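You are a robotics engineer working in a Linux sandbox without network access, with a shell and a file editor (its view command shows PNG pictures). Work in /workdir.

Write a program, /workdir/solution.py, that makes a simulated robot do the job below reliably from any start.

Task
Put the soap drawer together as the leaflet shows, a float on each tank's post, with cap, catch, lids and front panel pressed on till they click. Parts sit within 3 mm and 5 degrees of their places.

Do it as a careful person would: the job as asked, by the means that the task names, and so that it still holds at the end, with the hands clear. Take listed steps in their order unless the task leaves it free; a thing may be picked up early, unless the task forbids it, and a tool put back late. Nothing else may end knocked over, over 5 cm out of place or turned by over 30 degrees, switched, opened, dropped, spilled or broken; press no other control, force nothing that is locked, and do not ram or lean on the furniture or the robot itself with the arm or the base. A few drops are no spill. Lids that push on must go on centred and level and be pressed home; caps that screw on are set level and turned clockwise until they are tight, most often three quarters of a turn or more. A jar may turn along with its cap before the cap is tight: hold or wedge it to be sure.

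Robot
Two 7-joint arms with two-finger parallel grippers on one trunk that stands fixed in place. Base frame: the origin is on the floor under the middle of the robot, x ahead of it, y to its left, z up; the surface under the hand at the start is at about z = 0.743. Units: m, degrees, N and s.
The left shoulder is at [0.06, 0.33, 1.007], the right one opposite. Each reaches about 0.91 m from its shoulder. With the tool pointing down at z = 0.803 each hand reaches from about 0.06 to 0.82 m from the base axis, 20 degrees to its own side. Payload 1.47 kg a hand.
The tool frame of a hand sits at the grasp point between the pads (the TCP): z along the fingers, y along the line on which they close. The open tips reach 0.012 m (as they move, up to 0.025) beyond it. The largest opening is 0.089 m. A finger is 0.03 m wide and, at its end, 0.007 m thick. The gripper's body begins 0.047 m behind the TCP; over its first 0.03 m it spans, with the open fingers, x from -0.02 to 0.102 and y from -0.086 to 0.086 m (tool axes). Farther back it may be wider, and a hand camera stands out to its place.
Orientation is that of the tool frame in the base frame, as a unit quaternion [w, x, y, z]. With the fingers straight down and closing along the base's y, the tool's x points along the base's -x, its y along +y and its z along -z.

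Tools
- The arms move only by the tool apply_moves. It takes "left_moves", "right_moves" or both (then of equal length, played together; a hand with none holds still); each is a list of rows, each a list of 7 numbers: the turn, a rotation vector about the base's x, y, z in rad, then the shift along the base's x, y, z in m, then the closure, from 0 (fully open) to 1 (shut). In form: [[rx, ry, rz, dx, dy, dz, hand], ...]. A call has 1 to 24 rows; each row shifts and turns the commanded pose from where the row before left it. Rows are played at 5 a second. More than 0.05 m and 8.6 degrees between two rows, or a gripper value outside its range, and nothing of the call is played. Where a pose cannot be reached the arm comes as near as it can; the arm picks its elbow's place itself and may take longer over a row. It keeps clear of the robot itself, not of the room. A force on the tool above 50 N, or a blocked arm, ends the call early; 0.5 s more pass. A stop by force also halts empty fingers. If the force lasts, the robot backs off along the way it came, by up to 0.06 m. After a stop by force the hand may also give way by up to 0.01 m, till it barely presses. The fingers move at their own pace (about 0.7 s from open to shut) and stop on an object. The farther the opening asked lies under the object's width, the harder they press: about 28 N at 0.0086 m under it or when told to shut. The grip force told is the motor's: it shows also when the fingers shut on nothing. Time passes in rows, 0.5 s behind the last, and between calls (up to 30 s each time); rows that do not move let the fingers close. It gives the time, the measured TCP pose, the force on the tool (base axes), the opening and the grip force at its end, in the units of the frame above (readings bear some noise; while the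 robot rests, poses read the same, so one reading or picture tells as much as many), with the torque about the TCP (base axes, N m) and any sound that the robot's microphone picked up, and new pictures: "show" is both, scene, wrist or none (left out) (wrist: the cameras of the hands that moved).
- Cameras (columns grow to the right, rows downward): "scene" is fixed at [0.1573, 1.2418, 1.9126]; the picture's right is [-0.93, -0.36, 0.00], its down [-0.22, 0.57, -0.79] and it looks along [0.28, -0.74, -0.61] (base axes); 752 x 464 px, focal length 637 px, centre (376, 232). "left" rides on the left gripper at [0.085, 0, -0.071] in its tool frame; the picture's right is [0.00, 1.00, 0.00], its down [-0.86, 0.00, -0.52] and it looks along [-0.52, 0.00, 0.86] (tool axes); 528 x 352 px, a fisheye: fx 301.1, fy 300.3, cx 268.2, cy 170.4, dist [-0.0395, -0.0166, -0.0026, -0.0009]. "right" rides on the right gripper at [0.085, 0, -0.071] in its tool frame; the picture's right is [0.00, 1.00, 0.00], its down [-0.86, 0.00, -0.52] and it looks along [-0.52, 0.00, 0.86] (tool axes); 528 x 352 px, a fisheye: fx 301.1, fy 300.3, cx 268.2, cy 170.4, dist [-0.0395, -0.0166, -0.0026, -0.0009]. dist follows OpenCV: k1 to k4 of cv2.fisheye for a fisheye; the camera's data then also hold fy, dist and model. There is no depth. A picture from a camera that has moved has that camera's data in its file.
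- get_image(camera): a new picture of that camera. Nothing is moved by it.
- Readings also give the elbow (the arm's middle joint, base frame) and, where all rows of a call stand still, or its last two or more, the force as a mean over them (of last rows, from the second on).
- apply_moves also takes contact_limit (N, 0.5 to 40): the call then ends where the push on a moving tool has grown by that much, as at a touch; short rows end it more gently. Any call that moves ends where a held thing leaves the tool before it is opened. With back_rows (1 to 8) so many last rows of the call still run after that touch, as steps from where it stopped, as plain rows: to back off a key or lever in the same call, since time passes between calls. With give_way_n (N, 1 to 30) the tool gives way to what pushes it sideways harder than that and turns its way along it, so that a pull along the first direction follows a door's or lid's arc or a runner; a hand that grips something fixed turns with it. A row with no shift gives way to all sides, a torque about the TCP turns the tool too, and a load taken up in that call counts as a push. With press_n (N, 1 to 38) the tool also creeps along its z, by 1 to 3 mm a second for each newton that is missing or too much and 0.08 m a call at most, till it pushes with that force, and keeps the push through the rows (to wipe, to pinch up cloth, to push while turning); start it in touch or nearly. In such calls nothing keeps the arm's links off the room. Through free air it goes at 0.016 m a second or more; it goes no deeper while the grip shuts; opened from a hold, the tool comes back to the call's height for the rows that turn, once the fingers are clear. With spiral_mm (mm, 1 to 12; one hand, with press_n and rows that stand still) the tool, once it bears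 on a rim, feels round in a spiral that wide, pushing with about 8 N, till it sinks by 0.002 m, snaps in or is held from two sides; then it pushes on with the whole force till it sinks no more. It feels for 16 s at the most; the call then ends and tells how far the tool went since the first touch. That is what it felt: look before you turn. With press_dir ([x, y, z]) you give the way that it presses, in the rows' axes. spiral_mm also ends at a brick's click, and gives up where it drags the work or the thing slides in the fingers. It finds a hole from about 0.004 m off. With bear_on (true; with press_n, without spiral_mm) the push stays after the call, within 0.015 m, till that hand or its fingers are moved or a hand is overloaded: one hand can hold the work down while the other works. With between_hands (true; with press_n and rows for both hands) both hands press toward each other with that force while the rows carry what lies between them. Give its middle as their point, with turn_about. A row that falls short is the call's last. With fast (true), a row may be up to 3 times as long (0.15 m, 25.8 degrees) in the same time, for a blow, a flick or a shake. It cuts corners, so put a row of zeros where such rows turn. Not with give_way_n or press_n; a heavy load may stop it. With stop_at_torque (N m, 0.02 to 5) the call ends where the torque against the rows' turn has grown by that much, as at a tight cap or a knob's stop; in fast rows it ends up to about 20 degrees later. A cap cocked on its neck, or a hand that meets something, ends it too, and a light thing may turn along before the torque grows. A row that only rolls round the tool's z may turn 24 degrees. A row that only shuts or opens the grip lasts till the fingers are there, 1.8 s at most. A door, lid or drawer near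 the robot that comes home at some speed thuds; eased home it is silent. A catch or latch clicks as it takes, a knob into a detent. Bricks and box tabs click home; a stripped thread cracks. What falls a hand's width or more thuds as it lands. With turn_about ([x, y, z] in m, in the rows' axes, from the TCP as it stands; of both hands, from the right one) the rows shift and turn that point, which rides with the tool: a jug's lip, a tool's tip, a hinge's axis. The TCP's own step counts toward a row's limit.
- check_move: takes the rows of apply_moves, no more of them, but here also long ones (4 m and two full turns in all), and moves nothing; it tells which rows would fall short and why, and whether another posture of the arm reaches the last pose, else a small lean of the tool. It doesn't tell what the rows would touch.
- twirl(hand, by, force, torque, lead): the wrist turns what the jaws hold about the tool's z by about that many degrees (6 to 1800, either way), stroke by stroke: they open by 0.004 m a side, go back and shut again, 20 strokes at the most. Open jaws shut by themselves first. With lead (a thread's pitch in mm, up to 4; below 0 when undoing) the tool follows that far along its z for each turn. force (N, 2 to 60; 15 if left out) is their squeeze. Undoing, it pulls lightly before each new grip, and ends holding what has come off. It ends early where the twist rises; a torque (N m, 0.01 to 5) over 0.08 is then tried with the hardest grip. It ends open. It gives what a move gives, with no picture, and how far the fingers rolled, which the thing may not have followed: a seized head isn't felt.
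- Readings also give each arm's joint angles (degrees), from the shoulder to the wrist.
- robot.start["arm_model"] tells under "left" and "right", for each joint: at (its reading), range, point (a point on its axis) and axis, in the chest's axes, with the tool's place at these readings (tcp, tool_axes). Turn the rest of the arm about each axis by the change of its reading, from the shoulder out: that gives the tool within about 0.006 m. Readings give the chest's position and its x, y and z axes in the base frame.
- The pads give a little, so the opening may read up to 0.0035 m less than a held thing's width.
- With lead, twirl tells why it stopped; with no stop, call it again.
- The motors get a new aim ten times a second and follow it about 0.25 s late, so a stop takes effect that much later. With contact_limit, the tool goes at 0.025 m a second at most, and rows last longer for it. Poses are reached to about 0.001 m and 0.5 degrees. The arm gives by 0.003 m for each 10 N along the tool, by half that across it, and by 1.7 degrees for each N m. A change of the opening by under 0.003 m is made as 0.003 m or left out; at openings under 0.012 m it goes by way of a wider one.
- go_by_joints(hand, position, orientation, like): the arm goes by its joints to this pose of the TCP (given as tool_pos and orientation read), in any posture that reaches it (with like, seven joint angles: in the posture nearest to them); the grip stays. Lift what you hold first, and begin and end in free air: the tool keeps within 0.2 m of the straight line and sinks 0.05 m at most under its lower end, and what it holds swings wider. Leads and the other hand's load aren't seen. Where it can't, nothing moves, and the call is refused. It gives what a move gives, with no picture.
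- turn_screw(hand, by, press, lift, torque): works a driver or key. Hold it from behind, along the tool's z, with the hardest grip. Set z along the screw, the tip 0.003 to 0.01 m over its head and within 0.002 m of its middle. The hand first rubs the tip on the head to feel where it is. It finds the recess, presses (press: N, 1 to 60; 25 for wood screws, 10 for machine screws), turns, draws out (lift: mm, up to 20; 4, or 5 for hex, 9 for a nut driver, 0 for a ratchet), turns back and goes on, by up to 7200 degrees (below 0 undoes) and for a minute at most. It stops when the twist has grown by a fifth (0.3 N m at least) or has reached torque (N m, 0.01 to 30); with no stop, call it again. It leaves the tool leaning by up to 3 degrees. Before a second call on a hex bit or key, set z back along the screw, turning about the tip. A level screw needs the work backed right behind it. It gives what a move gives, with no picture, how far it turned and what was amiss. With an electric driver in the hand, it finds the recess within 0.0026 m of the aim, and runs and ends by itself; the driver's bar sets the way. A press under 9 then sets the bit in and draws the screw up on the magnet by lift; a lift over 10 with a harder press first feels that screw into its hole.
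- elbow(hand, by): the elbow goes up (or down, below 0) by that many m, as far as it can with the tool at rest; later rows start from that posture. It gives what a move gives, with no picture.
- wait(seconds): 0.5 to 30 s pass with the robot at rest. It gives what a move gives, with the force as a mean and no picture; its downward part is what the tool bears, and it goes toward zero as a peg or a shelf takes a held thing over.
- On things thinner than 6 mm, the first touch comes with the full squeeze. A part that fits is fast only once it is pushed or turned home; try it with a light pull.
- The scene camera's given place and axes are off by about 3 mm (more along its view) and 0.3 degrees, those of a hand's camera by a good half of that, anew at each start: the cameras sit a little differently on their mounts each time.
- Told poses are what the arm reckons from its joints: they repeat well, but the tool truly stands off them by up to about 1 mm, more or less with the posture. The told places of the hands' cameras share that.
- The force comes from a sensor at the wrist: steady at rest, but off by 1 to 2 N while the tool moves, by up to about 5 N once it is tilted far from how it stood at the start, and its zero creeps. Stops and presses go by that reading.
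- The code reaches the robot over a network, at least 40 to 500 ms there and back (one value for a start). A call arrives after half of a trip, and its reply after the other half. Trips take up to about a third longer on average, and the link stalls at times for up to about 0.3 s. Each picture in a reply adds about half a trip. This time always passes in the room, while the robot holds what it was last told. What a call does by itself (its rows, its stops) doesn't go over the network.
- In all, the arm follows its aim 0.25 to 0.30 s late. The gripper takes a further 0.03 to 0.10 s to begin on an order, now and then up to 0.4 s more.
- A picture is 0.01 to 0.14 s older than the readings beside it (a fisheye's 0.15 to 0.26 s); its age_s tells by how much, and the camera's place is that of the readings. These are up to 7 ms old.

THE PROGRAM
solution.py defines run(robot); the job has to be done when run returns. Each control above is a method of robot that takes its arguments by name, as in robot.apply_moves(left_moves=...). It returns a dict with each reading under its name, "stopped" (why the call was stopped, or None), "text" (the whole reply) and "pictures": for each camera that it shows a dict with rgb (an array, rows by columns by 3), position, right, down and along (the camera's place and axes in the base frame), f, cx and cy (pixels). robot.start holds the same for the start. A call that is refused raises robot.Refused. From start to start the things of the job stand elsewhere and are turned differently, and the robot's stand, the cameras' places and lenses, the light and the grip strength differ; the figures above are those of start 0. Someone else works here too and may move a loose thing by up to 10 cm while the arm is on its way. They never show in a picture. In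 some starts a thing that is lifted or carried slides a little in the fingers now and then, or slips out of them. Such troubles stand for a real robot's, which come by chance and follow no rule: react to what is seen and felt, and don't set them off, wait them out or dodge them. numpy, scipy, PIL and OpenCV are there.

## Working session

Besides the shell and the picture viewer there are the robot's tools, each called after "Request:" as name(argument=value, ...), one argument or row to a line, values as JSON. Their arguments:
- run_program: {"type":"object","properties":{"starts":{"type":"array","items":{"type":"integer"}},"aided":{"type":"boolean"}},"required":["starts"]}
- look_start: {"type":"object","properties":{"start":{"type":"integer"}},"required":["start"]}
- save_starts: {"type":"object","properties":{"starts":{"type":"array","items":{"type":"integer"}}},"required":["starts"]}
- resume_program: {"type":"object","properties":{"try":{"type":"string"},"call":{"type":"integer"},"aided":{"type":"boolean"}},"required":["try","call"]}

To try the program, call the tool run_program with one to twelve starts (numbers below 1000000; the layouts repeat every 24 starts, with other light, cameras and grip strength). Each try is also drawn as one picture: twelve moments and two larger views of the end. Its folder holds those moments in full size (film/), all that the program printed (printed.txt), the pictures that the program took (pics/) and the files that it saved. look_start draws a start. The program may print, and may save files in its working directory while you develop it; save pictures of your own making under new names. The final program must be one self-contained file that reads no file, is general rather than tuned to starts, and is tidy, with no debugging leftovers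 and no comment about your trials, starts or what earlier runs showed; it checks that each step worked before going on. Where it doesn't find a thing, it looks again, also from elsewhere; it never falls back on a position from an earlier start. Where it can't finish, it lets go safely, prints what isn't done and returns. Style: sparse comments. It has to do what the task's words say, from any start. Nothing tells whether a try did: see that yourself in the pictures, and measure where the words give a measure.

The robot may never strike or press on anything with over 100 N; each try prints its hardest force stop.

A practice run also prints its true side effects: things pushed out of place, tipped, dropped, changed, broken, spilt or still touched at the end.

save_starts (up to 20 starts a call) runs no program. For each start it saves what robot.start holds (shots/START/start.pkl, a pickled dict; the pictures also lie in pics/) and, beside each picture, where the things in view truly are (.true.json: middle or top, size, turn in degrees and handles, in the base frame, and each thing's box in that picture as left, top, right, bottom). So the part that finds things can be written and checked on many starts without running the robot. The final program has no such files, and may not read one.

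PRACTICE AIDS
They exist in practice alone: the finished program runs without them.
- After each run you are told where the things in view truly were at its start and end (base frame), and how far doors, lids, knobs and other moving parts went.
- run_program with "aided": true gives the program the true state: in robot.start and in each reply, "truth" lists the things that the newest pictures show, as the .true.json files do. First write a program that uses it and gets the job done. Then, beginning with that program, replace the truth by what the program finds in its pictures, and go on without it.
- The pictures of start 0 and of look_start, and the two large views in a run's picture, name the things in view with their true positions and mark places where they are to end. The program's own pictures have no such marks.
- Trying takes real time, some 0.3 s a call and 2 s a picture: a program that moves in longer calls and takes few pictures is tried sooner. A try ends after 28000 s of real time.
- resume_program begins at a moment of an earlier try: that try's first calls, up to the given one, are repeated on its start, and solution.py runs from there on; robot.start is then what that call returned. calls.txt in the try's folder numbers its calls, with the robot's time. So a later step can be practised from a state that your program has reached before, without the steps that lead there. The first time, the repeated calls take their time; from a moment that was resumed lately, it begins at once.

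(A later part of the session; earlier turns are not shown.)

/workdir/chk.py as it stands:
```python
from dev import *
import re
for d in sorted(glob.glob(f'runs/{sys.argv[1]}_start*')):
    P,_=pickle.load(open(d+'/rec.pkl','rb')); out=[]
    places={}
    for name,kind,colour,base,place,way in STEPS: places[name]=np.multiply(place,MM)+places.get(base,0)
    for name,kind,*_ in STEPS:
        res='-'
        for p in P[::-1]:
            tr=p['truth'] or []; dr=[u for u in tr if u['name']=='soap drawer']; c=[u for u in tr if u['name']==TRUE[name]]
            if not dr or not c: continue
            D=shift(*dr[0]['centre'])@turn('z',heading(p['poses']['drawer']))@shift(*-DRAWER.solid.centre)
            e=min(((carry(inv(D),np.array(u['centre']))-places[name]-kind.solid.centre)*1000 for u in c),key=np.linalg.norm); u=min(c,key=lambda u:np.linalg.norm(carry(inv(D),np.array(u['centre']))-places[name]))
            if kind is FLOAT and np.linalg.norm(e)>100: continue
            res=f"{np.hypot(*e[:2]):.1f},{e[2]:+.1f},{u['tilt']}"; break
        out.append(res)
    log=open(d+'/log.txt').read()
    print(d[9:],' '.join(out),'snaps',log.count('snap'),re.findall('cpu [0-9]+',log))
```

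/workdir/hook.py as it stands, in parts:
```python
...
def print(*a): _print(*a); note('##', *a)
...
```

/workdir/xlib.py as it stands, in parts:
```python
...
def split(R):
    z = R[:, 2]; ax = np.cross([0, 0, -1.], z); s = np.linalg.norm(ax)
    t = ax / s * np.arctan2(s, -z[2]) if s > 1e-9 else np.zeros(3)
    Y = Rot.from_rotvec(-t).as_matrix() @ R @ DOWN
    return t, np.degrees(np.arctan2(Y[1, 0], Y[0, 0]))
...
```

```bash
cd /workdir && ls && cat final.sh build.sh && python3 chk.py 015 2>&1 | tail -40
```

```text
build.sh
chk.py
colstat.py
dev.py
dimfit.py
drops.py
ed.py
exp_survey.py
final.sh
hook.py
hook_drop.py
layouts.py
lg.sh
mont.py
old
pics
pp.py
runs
shots
slips.py
solution.py
src
start0
t_drop.py
t_find.py
t_lie.py
t_lie2.py
t_obs.py
t_one.py
t_plan.py
t_plan1.py
t_shade.py
t_survey.py
t_twin.py
tr.py
v
xlib.py
#!/bin/bash
cd /workdir; cat src/[0-9]*.py | grep -v '^ *note(' > solution.py; python3 -c "import solution"; grep -c note solution.py; wc -l solution.py; md5sum solution.py; date
#!/bin/bash
cd /workdir; cat src/[0-9]*.py hook.py > solution.py; python3 -c "import solution"; date
start1007 1.2,+0.7,0 0.9,+1.5,0 0.9,-0.3,0 0.8,-0.3,0 0.5,-0.3,0 0.6,+1.2,0 0.8,+1.2,0 0.7,+0.7,0 0.3,+0.7,0 0.2,+0.7,0 snaps 5 ['cpu 98']
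start52 0.5,-0.3,0 0.5,+0.5,0 1.3,-0.3,0 1.0,-0.3,0 0.5,-0.3,0 0.7,+1.2,0 1.0,+1.2,0 1.0,-0.3,0 0.5,-0.3,0 0.4,-0.3,0 snaps 5 ['cpu 55']
start53 0.8,-0.3,0 0.1,+0.5,0 1.4,-0.3,0 1.0,-0.3,0 1.4,-0.3,0 0.9,+1.2,0 1.5,+1.2,0 1.1,-0.3,0 1.2,-0.3,0 0.7,-0.3,0 snaps 5 ['cpu 60']
start54 0.7,-0.3,0 0.2,+0.5,0 0.7,-0.3,0 0.5,-0.3,0 0.9,-0.3,0 0.6,+1.2,0 0.5,+1.2,0 0.6,-0.3,0 0.7,-0.3,0 0.3,-0.3,0 snaps 5 ['cpu 77']
start55 0.8,-0.3,0 0.4,+0.5,0 1.5,-0.3,0 0.2,-0.3,0 0.4,-0.3,0 1.1,+1.2,0 1.0,+1.2,0 0.5,-0.3,0 0.1,-0.3,0 0.9,-0.3,0 snaps 5 ['cpu 64']
start57 0.3,-0.3,0 0.9,+0.5,0 1.5,-0.3,0 0.9,-0.3,0 1.0,-0.3,0 0.9,+1.2,0 1.0,+1.2,0 0.6,-0.3,0 0.8,-0.3,0 0.4,-0.3,0 snaps 5 ['cpu 71']
start58 0.0,-0.3,0 0.5,+0.5,0 0.3,-0.3,0 0.1,-0.3,0 0.1,-0.3,0 1.0,+1.2,0 1.0,+1.2,0 0.1,-0.3,0 0.1,-0.3,0 1.1,-0.3,0 snaps 5 ['cpu 69']
start59 0.4,-0.3,0 0.7,+0.5,0 0.6,-0.3,0 1.1,-0.3,0 0.7,-0.3,0 1.1,+1.2,0 0.6,+1.2,0 0.8,-0.3,0 0.7,-0.3,0 0.4,-0.3,0 snaps 5 ['cpu 86']
start71 0.6,+0.7,0 0.2,+1.5,0 0.9,-0.3,0 0.1,-0.3,0 0.7,-0.3,0 0.9,+1.2,0 0.4,+1.2,0 0.3,+0.7,0 0.8,+0.7,0 0.4,+0.7,0 snaps 5 ['cpu 72']
start95 0.4,-0.3,0 0.9,+0.5,0 0.6,-0.3,0 1.0,-0.3,0 0.9,-0.3,0 1.0,+1.2,0 0.5,+1.2,0 0.9,-0.3,0 0.6,-0.3,0 0.2,-0.3,0 snaps 5 ['cpu 81']
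```

```bash
cd /workdir && wc -l src/*.py && cat src/70_job.py
```

```text
  203 src/10_geometry.py
  132 src/20_parts.py
  177 src/30_arm.py
  400 src/40_vision.py
  290 src/50_plan.py
  323 src/60_bench.py
  372 src/70_job.py
 1897 total


# ---------------------------------------------------------------- the job

FINGER_PLAY = np.array([1.6, 1.6, 3, 5, 9]) * MM
PECKS = np.array([(0, 0), (1.1, 0), (-1.1, 0), (0, 0.8), (0, -0.8), (2.2, 0), (-2.2, 0),
                  (1, 0.8), (-1, -0.8), (1, -0.8), (-1, 0.8)]) * MM
IN_BAY = np.array([0.5 * MM, 0.5 * MM, 0.2 * MM, 0.002, 0.002, 0.005])
NEARBY = np.array([1.5 * MM] * 3 + [0.03] * 3)


class Job(Bench):
    shunned, crooked = (), False

    def backed(self, tool):
        """The pose behind a grasp from which the open hand sees it and is clear of all things."""
        poses = tool @ pose(p=-np.arange(0.07, 0.16, 0.01)[:, None] * UP)
        return poses[np.argmax(np.r_[self.relief().lift(poses[:-1], hand_points(WIDEST), 8 * MM) < 0, True])]

    def go_behind(self, hand, thing, tool):
        """Go behind a pose at a thing and look; returns that pose, corrected by where the thing is seen."""
        thing.sure = False
        self.park(OTHER[hand])
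        views, before = [self.look_from(hand, self.backed(tool))], thing.pose
        fit = Fit(thing, before, views, self.known(), NEARBY if thing.sigma is ANYHOW else thing.sigma, FAR[1:])
        distance, angle = apart(fit.pose @ shift(*thing.kind.centre), before @ shift(*thing.kind.centre))
        note('behind', thing.name, fit.match, fit.seen, distance / MM, angle)
        if fit.match < 0.4 + 50 * min(distance, 6 * MM):
            thing.pose = None
            self.find_missing(views)
            raise Retry(f'the {thing.name} is not where it was')
        thing.pose = fit.pose
        if distance > 4 * MM or angle > 8:
            raise Retry(f'the {thing.name} has shifted')
        return fit.pose @ inv(before) @ tool

    def close_on(self, hand, thing, tool, grip, opening):
        """From behind the grasp, go round the thing and shut; returns the grip as it came out."""
        arm, behind = self.arms[hand], self.arms[hand].pose
        arm.open(opening)
        arm.follow([tool @ shift(0, 0, -0.05)])
        arm.trim(tool @ shift(0, 0, -0.05), 1)
        points = hand_points(grip.width)
        low = -self.relief(thing).sunk(tool[None], points, 0, [0]).item() - GRAZE
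        grazing = low < 1.5 * MM and carry(tool, points)[:, 2].min() < self.table + 9 * MM
        aim = moved(tool, -(low + 0.3 * MM) * UP) if grazing else tool
        reply = arm.follow([aim], 0.005, contact_limit=7)
        if not reply['stopped']:
            arm.trim(aim, 1)
        elif (inv(tool) @ arm.pose)[2, 3] < -3 * MM:
            note('met', (inv(tool) @ arm.pose)[:3, 3] / MM)
            arm.follow([tool @ shift(0, 0, -0.05), behind])
            raise Retry(f'the fingers met something at the {thing.name}')
        arm.open(0)
        note('gap', arm.gap / MM, grip.width / MM, arm.read('force'))
        if not -4 * MM < arm.gap - grip.width < 3 * MM or arm.gap < 0.8 * MM:
            arm.open(max(opening, arm.gap + 4 * MM))
            arm.follow([tool @ shift(0, 0, -0.05), behind])
            raise Retry(f'the fingers missed the {thing.name}')
        off, grip = inv(tool) @ arm.pose, copy.copy(grip)
        grip.tools = grip.tools @ nudge(np.r_[off[:3, 3], rotvec(off)] * [1, 0, 1, 0, 1, grip.round])
        return grip

    def pick(self, thing, plan):
        arm, grip = self.arms[plan.hand], plan.grip
        tool = self.go_behind(arm.hand, thing, thing.pose @ plan.stance @ grip.tools)
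        play = 22 * MM if lean(plan.stance) % 179 > 2 else FINGER_PLAY[self.relief(thing).room(tool[None], grip.width)[0]]
        self.shunned += (tool,)
        self.grip = self.close_on(arm.hand, thing, tool, grip, grip.width + 2 * play)
        self.shunned = self.shunned[:-1]
        self.load, self.holder, self.crooked = thing, arm.hand, False
        self.check(arm.step(15 * MM * UP, step=0.008))
        self.check_width()

    def check_width(self):
        """Only the width between the pads surely tells the catch's long side from its short one."""
        grip = self.grip
        if self.load.kind is CATCH and grip.width > 23 * MM and abs(self.arms[self.holder].gap - 50 * MM + grip.width) < 0.8 * MM:
            grip.tools, grip.contact = turn('z', 90) @ grip.tools, carry(turn('z', 90), grip.contact)
            grip.width = 50 * MM - grip.width
            self.check(self.link.reading)
            raise Retry(f'the {self.load.name} lay the other way round')

    def let_go(self):
        """Open the fingers a little and draw them back."""
        arm, thing = self.arms[self.holder], self.load
        self.load = self.holder = None
        arm.open(arm.gap + 2 * FINGER_PLAY[self.relief(thing).room(arm.pose[None], self.grip.width)[0]])
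        arm.follow([arm.pose @ shift(0, 0, -back) for back in (0.005, 0.015, 0.035)] + [self.backed(arm.pose)])
        arm.open(WIDEST)

    def measure_load(self, views):
        """Fit how the load sits between the pads; tells whether it was found, and whether that is beyond doubt."""
        thing, grip, tool = self.load, self.grip, self.arms[self.holder].pose
        frame, others = pose(tool[:3, :3], carry(thing.pose, grip.contact)), self.known(thing)
        snug = np.array([0.6 * MM, 0.4 * MM, 0.6 * MM, 0.008, 0.02, 0.04 if grip.round else 0.008])
        slid = np.array([8 * MM, 0.4 * MM, 8 * MM, 0.01, 0.3, 0.3 if grip.round else 0.01])
        score = Shadow(thing, views, thing.centre, others)
        poses = frame @ nudge(RANDOM.normal(size=(1500, 6)) * slid * RANDOM.uniform(0, 1, (1500, 1))) @ inv(frame) @ thing.pose
        fit = Fit(thing, thing.pose, views, others, snug, NEAR, frame)
        loose = best_of(Fit(thing, T, views, others, slid, FAR, frame) for T in (thing.pose, poses[score(poses).argmax()]))
        has_slid = loose.merit > fit.merit + 4 + 0.04 * fit.seen
        note('load', len(views), fit.match, round(fit.merit), loose.match, round(loose.merit), fit.seen, loose.spread[[0, 2]] / MM, 'SLID' * int(has_slid), *[np.r_[(inv(frame) @ f.pose @ inv(thing.pose) @ frame)[:3, 3] / MM, np.degrees(rotvec(inv(frame) @ f.pose @ inv(thing.pose) @ frame))] for f in (fit, loose)])
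        if has_slid or len(views) > 1 and loose.spread[[0, 2]].max() < 0.5 * MM and loose.match > fit.match - 0.01:
            fit = loose
        if fit.match > 0.5:
            thing.pose = fit.pose
            grip.tools, grip.contact = inv(fit.pose) @ tool, carry(inv(fit.pose), frame[:3, 3])
        return fit.match > 0.5, fit.match > 0.6 and not has_slid and loose.spread[[0, 2]].max() < 1.5 * MM

    def pass_over(self, thing, plan):
        giver, taker = self.arms[plan.hand], self.arms[OTHER[plan.hand]]
        self.travel(giver.hand, plan.air @ self.grip.tools)
        views = [self.photo(giver.hand)]
        self.measure_load(views)
        taker.opening = WIDEST
        for back in (0.15, 0.08):
            self.travel(taker.hand, thing.pose @ plan.turn @ plan.last_grip.tools @ shift(0, 0, -back))
        try:
            self.crooked = not self.measure_load(views + [self.photo(taker.hand)])[0]
            if self.crooked:
                raise Retry(f'the {thing.name} does not sit in the hand as it should')
            tool = thing.pose @ plan.turn @ plan.last_grip.tools
            grip = self.close_on(taker.hand, thing, tool, plan.last_grip, plan.last_grip.width + 14 * MM)
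            giver.open(self.grip.width + 12 * MM)
            self.holder, self.grip = taker.hand, grip
        finally:
            free = giver if self.holder == taker.hand else taker
            free.follow([free.pose @ shift(0, 0, -back) for back in (0.01, 0.03, 0.15)])
            self.park(free.hand)
        self.check_width()

    def set_down(self, T):
        """Lower the load onto the table in this pose."""
        arm, thing = self.arms[self.holder], self.load
        self.travel(arm.hand, moved(T @ self.grip.tools, HEADROOM * UP))
        found = self.measure_load([self.photo(arm.hand)])[0]
        self.check(arm.follow([moved(T @ self.grip.tools, HEADROOM * UP)]))
        self.check(arm.step(-(HEADROOM + 5 * MM) * UP, step=0.004, contact_limit=4))
        self.let_go()
        thing.sigma = ON_TABLE
        thing.sure = found and apart(thing.pose, T)[0] < 4 * MM and lean(T) < 3

    def put_aside(self):
        thing = self.load
        self.park(OTHER[self.holder])
        spots = self.relief(thing).free_spots(thing.kind.radius, self.drawer)
        poses = np.array([thing.kind.grounded(shift(*spot) @ spun @ moved(thing.pose, -thing.centre), self.table)
                          for spot in spots for spun in ROUND[::3]])
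        self.set_down(poses[strain(self.holder, poses @ self.grip.tools).argmin()])
        thing.sure = False

    def line_up(self, thing, place, doubt):
        """Hover over the seat and measure both the load and what it goes on; in doubt the other hand looks too."""
        hand = self.holder
        hover = moved(thing.base.pose @ place @ self.grip.tools, (self.table + HEADROOM - thing.seat[2, 3]) * UP)
        self.travel(hand, hover)
        views = [self.photo(hand)]
        drawer_found = self.track_drawer(views)
        found, clear = self.measure_load(views)
        both = self.look_at_load() if doubt or not (clear and drawer_found) else []
        if both:
            if self.track_drawer(both[:1]) or drawer_found:
                drawer_found = bool(self.register(both[1]))
            else:
                drawer_found = self.track_drawer(both)
            found = self.measure_load(both)[0] or clear
            self.park(OTHER[hand])
            self.travel(hand, hover)
            if apart(both[0].pose, views[0].pose)[1] > 5:
                views = [self.photo(hand)]
                self.track_drawer(views)
            views.append(both[1])
        if thing.base is not self.drawer:
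            fit = Fit(thing.base, thing.base.pose, views, self.known(), IN_BAY)
            note('tank', fit.match, fit.seen, (fit.pose - thing.base.pose)[:3, 3] / MM)
            self.put(thing.base, fit.pose)
        note('TRUTH', thing)
        return found and drawer_found

    def enter(self, thing, place, short):
        """Lower the load till it is short of its seat by that much, feeling for the way in; tells whether it went in."""
        arm, clicks = self.arms[self.holder], self.link.clicks

        def sink():
            self.check(arm.step((short - thing.height - 1.5 * MM) * UP, step=0.003, contact_limit=4))
            note('sink', thing.off_seat(thing.pose)[0] / MM, arm.read('force'))
            return thing.height < max(0.6 * thing.way_in, short + MM) or self.link.clicks > clicks

        for peck in PECKS if thing.kind is FLAP else PECKS[:1]:
            mouth = moved(thing.base.pose @ shift(*peck, 0) @ place @ self.grip.tools, (thing.way_in + 6 * MM) * UP)
            above = max(arm.pose[2, 3] - mouth[2, 3], 0)
            if above and self.check(arm.follow([moved(mouth, above * UP), mouth], 0.02, contact_limit=10))['stopped']:
                return False
            arm.trim(mouth)
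            self.check(self.link.reading)
            if sink():
                return True
        if thing.kind is FLAP:
            return False
        self.check(arm.rest(4, press_n=9, press_dir=[0, 0, -1], spiral_mm=3))
        note('spiral', thing.off_seat(thing.pose)[0] / MM, arm.read('force'))
        self.check(arm.rest(3, press_n=1, press_dir=[0, 0, -1]))
        return self.link.clicks > clicks or sink()

    def press(self, arm, forces):
        """Push down ever harder till it clicks, yielding sideways so that the drawer stays put."""
        way = unit(0.25 * unit((SHOULDER[arm.hand] - arm.pose[:3, 3]) * [1, 1, 0]) - UP)
        zero, clicks, rows, yielded = arm.read('force'), self.link.clicks, np.zeros((6, 6)), np.zeros(3)
        for force in forces:
            yielded += rows[0, 3:]
            self.check(arm.play(rows, press_n=force, press_dir=way.tolist()))
            note('press', force, arm.read('force'), self.load.off_seat(self.load.pose)[0] / MM if self.load else '')
            rows[0, 3:] = np.clip((arm.read('force') - zero) * [1, 1, 0], -8, 8) * 0.12 * MM
            if self.link.clicks > clicks:
                break
        rows[0, 3:] = -yielded
        self.check(arm.play(rows, press_n=1, press_dir=way.tolist()))
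        note('ease', arm.read('force'))

    def insert(self, thing, plan):
        arm, clicks = self.arms[self.holder], self.link.clicks
        short = thing.off_seat(plan.goal)[0][2]
        place = inv(thing.base.pose) @ moved(plan.goal, -short * UP)
        for doubt in (thing.kind is FLAP, True, True):
            if self.line_up(thing, place, doubt) and self.enter(thing, place, short):
                break
            self.check(arm.step(8 * MM * UP, step=0.004))
        else:
            self.put_aside()
            raise Retry(f'the {thing.name} did not go in')
        if thing.kind.clicks and self.link.clicks == clicks:
            self.press(arm, (13, 22, 30, 38))
        thing.clicked = self.link.clicks > clicks
        self.let_go()
        self.confirm(thing, arm.hand)

    def lay_tips_on(self, thing, way=0 * UP):
        cost, hand, tool = touch_choice(thing, self.known(thing), self.table, way)
        if cost == np.inf:
            thing.pose = None
            raise Retry(f'the fingers cannot get at the {thing.name}')
        arm, tool = self.arms[hand], self.go_behind(hand, thing, tool)
        arm.open(0)
        arm.follow([moved(tool, 0.05 * UP)])
        arm.trim(moved(tool, 0.05 * UP), 1)
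        arm.follow([moved(tool, -0.005 * UP)], 0.004, contact_limit=4)
        note('tips', cost, (arm.pose - tool)[:3, 3] / MM)
        return arm

    def withdraw(self, arm):
        arm.follow([moved(arm.pose, height * UP) for height in (0.005, 0.02, 0.08)])
        arm.open(WIDEST)

    def push_home(self, thing):
        """Press a part that has stopped short of its seat with the finger tips."""
        arm, clicks = self.lay_tips_on(thing), self.link.clicks
        self.press(arm, (13, 22, 30, 38) if thing.kind.clicks else (6,))
        thing.clicked |= self.link.clicks > clicks
        thing.pushes += 1
        self.withdraw(arm)
        self.confirm(thing, arm.hand)

    def make_room(self, thing):
        """Move aside a loose part that keeps the fingers from the thing; tells whether there was one."""
        for part in self.parts:
            if part is thing or part.pose is None or part.mounted and part.kind is not FLAP:
                continue
            relief = Relief([other for other in self.known(thing) if other is not part], self.table)
            if (np.linalg.norm(part.centre - thing.centre) < 0.2
                    and np.isfinite(pick_choices(thing, grips_for(thing.kind), relief).best).any()):
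                plan = Plan(part, self.relief(part), self.drawer, shunned=self.shunned)
                if plan.cost < np.inf:
                    part.mounted = False
                    self.pick(part, plan)
                    self.put_aside()
                    return True
        return False

    def drag_free(self, thing):
        """Slide a thing that no grip fits into the open, with the finger tips on top of it."""
        way = way_out(thing, self.known(thing), self.relief(thing))
        note('drag', way / MM)
        arm = self.lay_tips_on(thing, way)
        arm.step(way, step=0.004, press_n=4, press_dir=[0, 0, -1])
        self.withdraw(arm)
        thing.pose, thing.sure = moved(thing.pose, way), False

    def confirm(self, thing, hand):
        """Look whether a part sits in its place, the right way round; if not, find where it is."""
        thing.pose, thing.sigma, thing.sure = thing.seat, ANYHOW, True
        views = [self.photo(hand)]
        self.track_drawer(views)
        thing.pose = thing.seat
        for more in (True, True, False):
            if thing.kind is CATCH:
                fit, lead = Fit(thing, thing.seat, views, self.known(), NEARBY / 2), np.inf
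            else:
                fit, lead = best_twin(thing, thing.seat, views, self.known(), NEARBY / 2)
            note('confirm', fit.match, fit.seen, thing.off_seat(fit.pose)[0] / MM, thing.off_seat(fit.pose)[1], lead)
            if thing.seated(fit.pose) and fit.match > 0.65 and fit.seen > 15 and lead > CLEAR_LEAD:
                break
            if more:
                views += map(self.register, self.look_at(thing, views, steep=70 if thing.kind is FLOAT else 55))
        else:
            likely, thing.pose = thing.clicked or fit.match > 0.4 and thing.seated(fit.pose), None
            fit = find_part(thing, views, self.known(), self.table, [Fit(thing, fit.pose, views, self.known(), ANYHOW, FAR)])
            if fit:
                self.adopt(thing, fit, views)
            if not (thing.seated(thing.pose) if fit else likely):
                thing.clicked = False
                raise Retry(f'the {thing.name} is not in its place')
            thing.pose = thing.seat
        note('TRUTH', thing)
        if thing.kind.clicks and not thing.clicked and thing.pushes < 2:
            raise Retry(f'the {thing.name} has not clicked')
        thing.mounted = True

    def advance(self, thing):
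        """Take the thing one leg of its way."""
        if self.load and (self.crooked or self.load is not thing):
            self.put_aside()
        if not self.load:
            if thing.pose is None:
                self.search(thing)
            if not thing.sure:
                self.inspect(thing)
            way, angle = thing.off_seat(thing.pose)
            if np.hypot(*way[:2]) < 2.5 * MM and angle < 9 and way[2] < 0.8 * thing.way_in and thing.pushes < 2:
                return self.push_home(thing)
        plan = Plan(thing, self.relief(thing), self.drawer, self.load and (self.holder, self.grip), self.shunned)
        if plan.cost == np.inf:
            return self.put_aside() if self.load else self.make_room(thing) or self.drag_free(thing)
        note('PLAN', thing.name, plan.cost, plan.hand, 'seat' if plan.seats else 'table', 'air' * (plan.air is not None), 'tilts', round(180 - lean(thing.pose @ plan.stance @ plan.grip.tools)), plan.goal is not None and round(180 - lean(plan.goal @ plan.last_grip.tools)), 'w', plan.grip.width / MM)
        if not self.load:
            self.pick(thing, plan)
        if plan.air is not None:
            self.pass_over(thing, plan)
        if plan.seats:
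            self.insert(thing, plan)
        elif plan.goal is not None:
            self.set_down(plan.goal)

    def persist(self, step, finished, tries):
        for _ in range(tries):
            try:
                step()
            except Exception as trouble:
                print(f'Trying again: {trouble}.')
            if finished():
                return True
        return False

    def assemble(self):
        if self.persist(self.first_look, lambda: self.drawer.sure, 3):
            while thing := next((part for part in self.parts if not part.mounted), None):
                self.shunned = ()
                if not self.persist(lambda: self.advance(thing), lambda: thing.mounted, 14):
                    break
        if self.load:
            self.persist(self.put_aside, lambda: not self.load, 3)
        for hand in HANDS:
            self.persist(lambda: self.park(hand), lambda: True, 1)
        for thing in self.parts:
            if not thing.mounted:
                print(f'Not done: the {thing.name} is not fitted.')
            elif thing.kind.clicks and not thing.clicked:
                print(f'Not sure: the {thing.name} sits in its place, but no click was heard.')


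def run(robot):
    Job(robot).assemble()
```

```bash
cd /workdir && ./final.sh && ls runs | tail -30 && ls runs/014_start1000 && ls runs/014_start1000/pics | head -100 && cat pp.py && cat chk.py
```

```text
0
1880 solution.py
f159ef692fe5b39a4147e1728b478724  solution.py
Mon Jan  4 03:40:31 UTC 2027
013_start29
013_start31
013_start34
013_start41
013_start42
013_start44
013_start46
013_start49
014_start1000
014_start1001
014_start1002
014_start1003
014_start1004
014_start1005
014_start1006
014_start1007
014_start1008
014_start1009
014_start1010
014_start1011
015_start1007
015_start52
015_start53
015_start54
015_start55
015_start57
015_start58
015_start59
015_start71
015_start95
calls.txt
film
film.png
pics
printed.txt
solution.py
000_left.json
000_left.png
000_right.json
000_right.png
000_scene.json
000_scene.png
002_left.json
002_left.png
005_right.json
005_right.png
008_left.json
008_left.png
013_right.json
013_right.png
016_right.json
016_right.png
019_right.json
019_right.png
022_right.json
022_right.png
026_left.json
026_left.png
029_left.json
029_left.png
032_left.json
032_left.png
037_right.json
037_right.png
042_right.json
042_right.png
045_right.json
045_right.png
056_right.json
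056_right.png
059_left.json
059_left.png
076_left.json
076_left.png
090_left.json
090_left.png
092_left.json
092_left.png
104_left.json
104_left.png
118_left.json
118_left.png
122_right.json
122_right.png
134_right.json
134_right.png
135_right.json
135_right.png
137_left.json
137_left.png
149_right.json
149_right.png
153_left.json
153_left.png
155_left.json
155_left.png
157_left.json
157_left.png
160_left.json
160_left.png
172_left.json
172_left.png
182_left.json
182_left.png
184_left.json
184_left.png
196_left.json
196_left.png
197_left.json
197_left.png
199_right.json
199_right.png
214_left.json
214_left.png
217_left.json
217_left.png
228_left.json
228_left.png
237_left.json
237_left.png
241_left.json
241_left.png
252_left.json
252_left.png
259_left.json
259_left.png
262_right.json
262_right.png
273_right.json
273_right.png
276_right.json
276_right.png
280_left.json
280_left.png
290_left.json
290_left.png
import sys,glob,cv2,numpy as np
ims=[]
for n in sys.argv[3:]:
    f=glob.glob(f'runs/{sys.argv[1]}/pics/{int(n):03d}_*.png')[0]; im=cv2.imread(f); cv2.putText(im,f.split('/')[-1][:-4],(5,20),0,0.7,(0,255,255),2); ims.append(cv2.resize(im,None,fx=.7,fy=.7,interpolation=cv2.INTER_AREA))
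c=int(sys.argv[2])
while len(ims)%c: ims.append(0*ims[0])
cv2.imwrite('v/a.png',np.vstack([np.hstack(ims[i:i+c]) for i in range(0,len(ims),c)]))
from dev import *
import re
for d in sorted(glob.glob(f'runs/{sys.argv[1]}_start*')):
    P,_=pickle.load(open(d+'/rec.pkl','rb')); out=[]
    places={}
    for name,kind,colour,base,place,way in STEPS: places[name]=np.multiply(place,MM)+places.get(base,0)
    for name,kind,*_ in STEPS:
        res='-'
        for p in P[::-1]:
            tr=p['truth'] or []; dr=[u for u in tr if u['name']=='soap drawer']; c=[u for u in tr if u['name']==TRUE[name]]
            if not dr or not c: continue
            D=shift(*dr[0]['centre'])@turn('z',heading(p['poses']['drawer']))@shift(*-DRAWER.solid.centre)
            e=min(((carry(inv(D),np.array(u['centre']))-places[name]-kind.solid.centre)*1000 for u in c),key=np.linalg.norm); u=min(c,key=lambda u:np.linalg.norm(carry(inv(D),np.array(u['centre']))-places[name]))
            if kind is FLOAT and np.linalg.norm(e)>100: continue
            res=f"{np.hypot(*e[:2]):.1f},{e[2]:+.1f},{u['tilt']}"; break
        out.append(res)
    log=open(d+'/log.txt').read()
    print(d[9:],' '.join(out),'snaps',log.count('snap'),re.findall('cpu [0-9]+',log))
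```

```bash
cd /workdir && cat src/20_parts.py src/30_arm.py
```

```text
# ---------------------------------------------------------------- the parts
# Each part's frame has its origin in the middle of its underside, y toward the back of the drawer.

ONE = np.eye(4)[None]
HALF_TURN = turn('z', [0, 180])
ROUND = turn('z', np.arange(0, 360, 15))
FLIPS = np.array([np.eye(4)] + [turn(axis, 180) for axis in 'zxy'])
FACES = np.r_[turn('x', [0, 90, -90, 180]), turn('y', [90, -90])]


class Kind:
    """solid: all its edges; hull: its coloured outline; rests: how it can lie on a table, upright first;
    same: turns that change nothing; twins: turns that change only details;
    shades: what tells twins apart, as (a face's normal, dark points on it, light points on it);
    handles: (piece, axis along which the fingers close, how unwelcome)."""

    def __init__(self, pieces, hull=None, marks=(), rests=ONE, same=ONE, twins=ONE, shades=(), handles=(), clicks=False):
        self.hull = Solid(hull or pieces, 6.0)
        self.solid = Solid(pieces, 1.5 + 20 * self.hull.radius, marks)
        self.centre, self.radius = self.hull.centre, self.hull.radius
        self.same, self.twins = same, about(self.centre, twins)
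        self.shades, self.handles, self.clicks = shades, handles, clicks
        self.rests = np.array([self.grounded(R @ shift(*-self.centre), 0) for R in rests])

    def grounded(self, T, level):
        return moved(T, UP * (level - carry(T, self.solid.points)[:, 2].min()))


FLOOR, RIM = 4.3, 42.2
DRAWER = Kind(
    [box(-93, 93, -112, 112, 0, FLOOR), box(-93, 93, 109, 112, 0, RIM), box(-93, 93, -87.7, -85.1, 0, RIM),
     box(-39, 39, 42.2, 45, 0, RIM), rod(0, 77, 4.75, 0, 29.5), box(53.2, 87, 82.4, 110, 0, 36),
     box(65.1, 75.1, 90.5, 100.5, 30, 48)]
    + pair(90.1, 93, -87.7, 112, 0, RIM) + pair(37.2, 39.9, -87, 111, 0, RIM)
    + pair(38, 92, 67.2, 70, 0, 22) + pair(38, 57.8, 67.2, 70, 0, RIM) + pair(72.1, 92, 67.2, 70, 0, RIM)
    + pair(46.1, 64.2, -102.8, -96.8, 0, 34) + pair(32, 38, -12.75, -9.5, 0, 41.5) + pair(32, 38, -5.9, -2.55, 0, 41.5),
    hull=[box(-93, 93, -112, 112, 0, FLOOR), box(-93, 93, -87.7, 112, 0, RIM)],
    marks=pair(49.2, 81, -57.6, 42.3, FLOOR, FLOOR),
    handles=[(box(-20, 20, 42.2, 45, 22, RIM), 1, 0)] + [(wall, 0, 0.3) for wall in pair(90.1, 93, -30, 50, 22, RIM)]
    + [(box(-20, 20, 109, 112, 22, RIM), 1, 0.6), (box(-20, 20, -87.7, -85.1, 22, RIM), 1, 0.6)])
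CAP = Kind(
    [rod(0, 0, 11.6, 0, 35), rod(0, 0, 21, 34.3, 37), rod(0, 0, 7.8, 36, 52)],
    rests=turn('x', [0, 74.7, 132, 180]), same=ROUND, clicks=True,
    handles=[(rod(0, 0, 7.8, 37, 52), 0, 0), (rod(0, 0, 11.6, 0, 34), 0, 0.3), (box(-9, 9, 13, 22, 34.3, 37), 2, 3)])
CATCH = Kind(
    [box(-13, 13, -12, 12, 0, 19)],
    rests=FACES, same=HALF_TURN, twins=np.r_[FACES, turn('z', 90) @ FACES].transpose(0, 2, 1), clicks=True,
    shades=[(-UP, grid([0], [0], [0]), np.r_[grid([-9, 9], [0], [0]), grid([0], [-8.5, 8.5], [0])])],
    handles=[(box(-13, 13, -12, 12, 0, 19), axis, 0) for axis in range(3)])
FLAP_PLATE, FLAP_TAB = box(-36.5, 36.5, -1.3, 1.3, 0, 45), box(-14, 14, -3, 3, 44, 60)
FLAP = Kind(
    [FLAP_PLATE, FLAP_TAB], rests=turn('x', [0, 88]), same=HALF_TURN,
    handles=[(FLAP_TAB, 1, 0), (FLAP_TAB, 0, 0.6), (FLAP_PLATE, 1, 1), (FLAP_PLATE, 0, 1.5),
             (box(-14, 14, -1.3, 1.3, 0, 60), 2, 2.5)])
TANK_BODY = box(-24.5, 24.5, -75.5, 75.5, 0, 58)
TANK_SIDES = pair(22.3, 24.5, -75.5, 75.5, 0, 58)
TANK_ENDS = [box(-24.5, 24.5, s * 73.3, s * 75.5, 0, 58) for s in (-1, 1)]
TANK = Kind(
    [box(-24.5, 24.5, -75.5, 75.5, 0, 2.5), rod(0, 35, 3, 1, 42.7), box(-5, 5, 75, 87.5, 20, 29)] + TANK_SIDES + TANK_ENDS,
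    hull=[TANK_BODY], rests=turn('y', [0, 90, -90, 180]), twins=FLIPS,
    shades=[(UP, grid([-14, 0, 14], range(-62, 63, 31), [58]),
             np.r_[grid([-23.4, 23.4], range(-62, 63, 31), [58]), grid([-24.5, 24.5], range(-66, 67, 12), [50])]),
            (UP, grid([0], [-35], [42.7]), grid([0], [35], [42.7]))],
    handles=[(TANK_BODY, 0, 0)] + [(wall, axis, 2.5) for wall in TANK_SIDES for axis in (0, 2)]
    + [(wall, 1, 2.5) for wall in TANK_ENDS])
FLOAT = Kind(
    [rod(0, 0, 14, 0, 18)], marks=[rod(0, 0, 4.2, 0, 18)], rests=turn('x', [0, 90, 180]),
    same=np.r_[ROUND, about((0, 0, 9 * MM), turn('x', 180)) @ ROUND],
    handles=[(rod(0, 0, 14, 0, 18), 0, 0)])
LID_PLATE, LID_KNOB = box(-24.5, 24.5, -75.5, 75.5, 6, 8.7), rod(0, 0, 15.8, 8, 22)
LID = Kind(
    [box(-22, 22, -73, 73, 0, 7), LID_PLATE, LID_KNOB], rests=turn('y', [0, 180]), same=HALF_TURN, clicks=True,
    handles=[(LID_KNOB, 0, 0), (LID_PLATE, 0, 3)])
PANEL_BODY = box(-103, 103, -10.2, 10.2, 0, 70)
PANEL = Kind(
    [PANEL_BODY], marks=[box(-55, 55, -10.2, -10.2, 12, 34)] + pair(45.5, 64.5, -3.5, 3.5, 0, 0),
    rests=turn('x', [0, 90, -90, 180]), twins=FLIPS, clicks=True,
    shades=[((0, -1, 0), grid([-40, 0, 40], [-10.2], [23]), grid([-40, 0, 40], [-10.2], [50])),
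            (-UP, grid([-55, 55], [0], [0]), grid([-80, -30, 30, 80], [0], [0]))],
    handles=[(PANEL_BODY, 1, 0), (PANEL_BODY, 2, 0.5)])
STAND = Kind([box(-50, 50, -27, 27, 0, 16)])
LEAFLET = Kind([box(-210, 210, 0, 5, z, z + 27) for z in range(0, 297, 27)])

MAT = 3 * MM
SLOT_FLOOR = 4 * MM
LEAFLET_LEAN = turn('x', -27)

# In the leaflet's order: name, kind, colour, what it goes on, its place there and the length of its way in (mm).
STEPS = [
    ('siphon cap', CAP, 'teal', 'drawer', (0, 77, FLOOR), 25),
    ('release catch', CATCH, 'green', 'drawer', (70.1, 95.5, 36), 12),
    ('powder flap', FLAP, 'yellow', 'drawer', (0, -7.7, FLOOR), 38),
    ('blue tank', TANK, 'blue', 'drawer', (-65, -8.9, FLOOR), 38),
    ('pink tank', TANK, 'pink', 'drawer', (65, -8.9, FLOOR), 38),
    ('float of the blue tank', FLOAT, 'orange', 'blue tank', (0, 35, 2.5), 40),
    ('float of the pink tank', FLOAT, 'orange', 'pink tank', (0, 35, 2.5), 40),
    ('blue lid', LID, 'blue', 'blue tank', (0, 0, 52), 6),
    ('pink lid', LID, 'pink', 'pink tank', (0, 0, 52), 6),
    ('front panel', PANEL, 'white', 'drawer', (0, -99.8, 5.3), 29),
]


class Thing:
    def __init__(self, name, kind, colour, base=None, place=(0, 0, 0), way_in=0):
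        self.name, self.kind, self.colour, self.base = name, kind, colour, base
        self.place, self.way_in = shift(*np.multiply(place, MM)), way_in * MM
        self.pose, self.sigma = None, ON_TABLE
        self.sure = self.mounted = self.clicked = False
        self.pushes = 0

    @property
    def centre(self):
        return carry(self.pose, self.kind.centre)

    @property
    def seat(self):
        return self.base.pose @ self.place

    def off_seat(self, T):
        """How far a pose puts the thing's middle from its place, as a vector, and by how many degrees it is turned."""
        way = carry(T, self.kind.centre) - carry(self.seat, self.kind.centre)
        return way, apart(self.seat @ self.kind.same, T)[1].min()

    def seated(self, T):
        way, angle = self.off_seat(T)
        return np.linalg.norm(way) < 2.5 * MM and (lean(inv(self.seat) @ T) % 176 if len(self.kind.same) > 2 else angle) < 4

    @property
    def height(self):
        return self.off_seat(self.pose)[0][2]


# ---------------------------------------------------------------- hands and arms

DOWN = pose(np.diag([-1.0, 1.0, -1.0]))
EYE = pose(np.array([[0, 1, 0], [-0.8556, 0, -0.5177], [-0.5177, 0, 0.8556]]).T, (0.085, 0, -0.071))
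SHOULDER = {'left': np.array([0.06, 0.33, 1.007]), 'right': np.array([0.06, -0.33, 1.007])}
SIDE = {'left': 1, 'right': -1}
OTHER = {'left': 'right', 'right': 'left'}
WIDEST = 0.089


def tip(gap):
    """How far the finger tips reach beyond the TCP."""
    return np.sqrt(0.055 ** 2 - (0.035465 - (WIDEST - gap) / 2) ** 2) - 0.03004


def hand_pieces(gap, play=0.0):
    """The hand in its tool frame; the fingers take up the room to open by play on each side."""
    g, t, p = gap / 2 / MM, tip(gap) / MM, play / MM
    fingers = [box(-x, x, s * (g + y0), s * (g + y1 + p), z0, z1)
               for x, y0, y1, z0, z1 in ((15.3, 0, 6.5, t - 38, t), (12, 1, 12.5, t - 42, t - 9),
                                         (13, 1, 26, -50, t - 42), (7, 20, 48, -85, t - 54)) for s in (-1, 1)]
    return fingers + [box(-27, 27, -50, 50, -62, -47), box(-38, 38, -53, 53, -135, -62),
                      box(-55, -33, -18, 18, -120, -80), box(68, 106, -15, 15, -98, -61),
                      box(38, 75, -8, 8, -135, -88), rod(0, 0, 48, -290, -135)]


@functools.cache
def hand_solid(gap, play=0.0):
    return Solid(hand_pieces(gap, play), 15.0)


@functools.cache
def fingers_solid(gap):
    return Solid(hand_pieces(gap)[:10], 30.0)


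@functools.cache
def hand_points(gap, play=0.0):
    return np.r_[Solid(hand_pieces(gap, play)[:4], 4.0).points, hand_solid(gap, play).points]


def posture(hand, T):
    """Joint angles with the elbow up, and the distance from shoulder to wrist, for tool poses T."""
    x, z = T[..., :3, 0], T[..., :3, 2]
    flange = T[..., :3, 3] - 0.2468 * z - SHOULDER[hand]
    upper, lower = np.hypot(0.293, 0.0525), np.hypot(0.3425, 0.0775)
    upper_crook, lower_crook = np.arctan2(0.0525, 0.293), np.arctan2(0.0775, 0.3425)
    offset = unit(flange * [1, 1, 0])
    offset = unit(offset - z * dot(offset, z)[..., None])
    for _ in range(8):
        wrist = flange - 0.076 * offset
        stretch = np.linalg.norm(wrist, axis=-1)
        out = unit(wrist * [1, 1, 0])
        side = np.cross(UP, out)
        bend = np.arccos(np.clip((stretch ** 2 - upper ** 2 - lower ** 2) / (2 * upper * lower), -1, 1))
        rise = np.arcsin(wrist[..., 2] / stretch) + np.arctan2(lower * np.sin(bend), upper + lower * np.cos(bend))
        slope = (rise - bend - lower_crook)[..., None]
        forearm = out * np.cos(slope) + UP * np.sin(slope)
        hinge = unit(np.cross(forearm, z) + 1e-6 * side)
        hinge = hinge * np.sign(dot(hinge, side))[..., None]
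        offset = unit(offset + np.cross(z, hinge))

    def angle(a, b, axis):
        return np.arctan2(dot(np.cross(a, b), axis), dot(a, b))

    m = -SIDE[hand]
    joints = [m * np.arctan2(out[..., 1], out[..., 0]), np.pi / 2 - rise - upper_crook, 0 * bend,
              bend + upper_crook + lower_crook, m * angle(side, hinge, forearm), angle(forearm, z, hinge),
              m * angle(offset, x, z)]
    return np.degrees(np.stack(joints, -1)), stretch


def strain(hand, T):
    """How awkward tool poses are for the arm; infinite out of reach."""
    q, stretch = posture(hand, T)
    across = (carry(T, np.outer([0, -0.25], UP)) @ [-0.45, -SIDE[hand], 0]).max(-1)
    cost = 0.0
    for value, easy, limit in ((stretch, 0.605, 0.628), (stretch, 0.36, 0.23), (np.abs(q[..., 6]), 125, 166),
                               (q[..., 5], 32, 14), (q[..., 5], 120, 150), (np.abs(q[..., 4]), 55, 85),
                               (across, -0.06, 0.06)):
        part = np.maximum((value - easy) / (limit - easy), 0)
        cost = cost + np.where(part > 1, np.inf, part ** 2)
    return cost


def tilt_and_yaw(T):
    tilt = swing(-UP, T[:3, 2])
    return tilt, heading(spin(-tilt) @ T @ DOWN)


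def tool_pose(place, yaw, tilt=(0, 0, 0)):
    return shift(*place) @ spin(tilt) @ turn('z', yaw) @ DOWN


class Link:
    """The robot and its latest readings."""

    def __init__(self, robot):
        self.robot, self.reading, self.clicks = robot, robot.start, 0

    def call(self, name, **arguments):
        self.reading = getattr(self.robot, name)(**arguments)
        self.clicks += any(sound in str(self.reading.get('heard')) for sound in ('snap', 'click'))
        return self.reading


class Arm:
    def __init__(self, link, hand):
        self.link, self.hand = link, hand
        self.opening = WIDEST

    def read(self, what):
        return np.array(self.link.reading[f'{self.hand}_{what}'], float)

    @property
    def pose(self):
        return pose(Rotation.from_quat(np.roll(self.read('orientation'), -1)).as_matrix(), self.read('tool_pos'))

    @property
    def gap(self):
        return float(self.read('finger_gap'))

    def play(self, rows, **options):
        closure = float(np.clip(1 - self.opening / WIDEST, 0, 1))
        for first in range(0, len(rows), 24):
            moves = [[*map(float, row), closure] for row in rows[first:first + 24]]
            reply = self.link.call('apply_moves', **{f'{self.hand}_moves': moves}, **options)
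            if reply['stopped']:
                break
        return reply

    def rest(self, rows=1, **options):
        return self.play(np.zeros((rows, 6)), **options)

    def follow(self, poses, step=0.045, **options):
        rows, last = [], self.pose
        for T in poses:
            row = np.r_[rotvec(T @ inv(last)), T[:3, 3] - last[:3, 3]]
            n = int(max(np.linalg.norm(row[3:]) / step, np.linalg.norm(row[:3]) / 0.148)) + 1
            rows += [row / n] * n
            last = T
        return self.play(rows, **options)

    def step(self, by, **options):
        return self.follow([moved(self.pose, by)], **options)

    def trim(self, goal, tries=3):
        for _ in range(tries):
            distance, angle = apart(self.pose, goal)
            if distance < 0.35 * MM and angle < 0.25:
                break
            self.follow([goal])

    def open(self, opening):
        self.opening = min(opening, WIDEST)
        return self.rest()

    def blend(self, goal):
        """Poses from here to the goal, rolling the way round that the wrist allows."""
        start = self.pose
        (tilt0, yaw0), (tilt1, yaw1) = tilt_and_yaw(start), tilt_and_yaw(goal)
        way, now = goal[:3, 3] - start[:3, 3], self.read('joint angles')[6]
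        options = []
        for roll in wrap(yaw1 - yaw0) + np.array([0, -360, 360]):
            n = int(max(np.linalg.norm(way) / 0.036, (abs(roll) + np.degrees(np.linalg.norm(tilt1 - tilt0))) / 8)) + 1
            poses = np.array([tool_pose(start[:3, 3] + f * way, yaw0 + f * roll, tilt0 + f * (tilt1 - tilt0))
                              for f in np.linspace(0, 1, n + 1)])
            wrist = np.unwrap(np.r_[now, posture(self.hand, poses)[0][:, 6]], period=360)
            options.append((abs(wrist[-1]), poses))
        return min(options, key=lambda option: option[0])[1]

    def by_joints(self, goal):
        self.link.call('go_by_joints', hand=self.hand, position=goal[:3, 3].tolist(),
                       orientation=np.roll(Rotation.from_matrix(goal[:3, :3]).as_quat(), 1).tolist(),
                       like=posture(self.hand, goal)[0].tolist())
```

```bash
cd /workdir && cat > fl.py <<'E'
import sys,glob,cv2,numpy as np,json
# for each run: the last hand picture with two orange blobs (both floats in view before the lids go on)
ims=[]
for d in sorted(glob.glob(f'runs/{sys.argv[1]}_start*')):
    best=None
    for f in sorted(glob.glob(d+'/pics/*.png')):
        if 'scene' in f: continue
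        im=cv2.imread(f); h=cv2.cvtColor(im,cv2.COLOR_BGR2HSV)
        m=((h[...,0]>6)&(h[...,0]<20)&(h[...,1]>150)&(h[...,2]>70)).astype(np.uint8)
        m=cv2.morphologyEx(m,cv2.MORPH_OPEN,np.ones((3,3)))
        n,l,st,c=cv2.connectedComponentsWithStats(m)
        big=[s for s in st[1:] if 150<s[4]<9000]
        if len(big)>=2: best=(f,im)
    if best is None: print(d,'none'); continue
    f,im=best; cv2.putText(im,d[-4:]+' '+f.split('/')[-1][:-4],(5,20),0,0.7,(0,255,255),2)
    ims.append(cv2.resize(im,None,fx=.8,fy=.8,interpolation=cv2.INTER_AREA))
c=4
while len(ims)%c: ims.append(0*ims[0])
cv2.imwrite('v/a.png',np.vstack([np.hstack(ims[i:i+c]) for i in range(0,len(ims),c)]))
E
python3 fl.py 014
```

```text
(no output)
```

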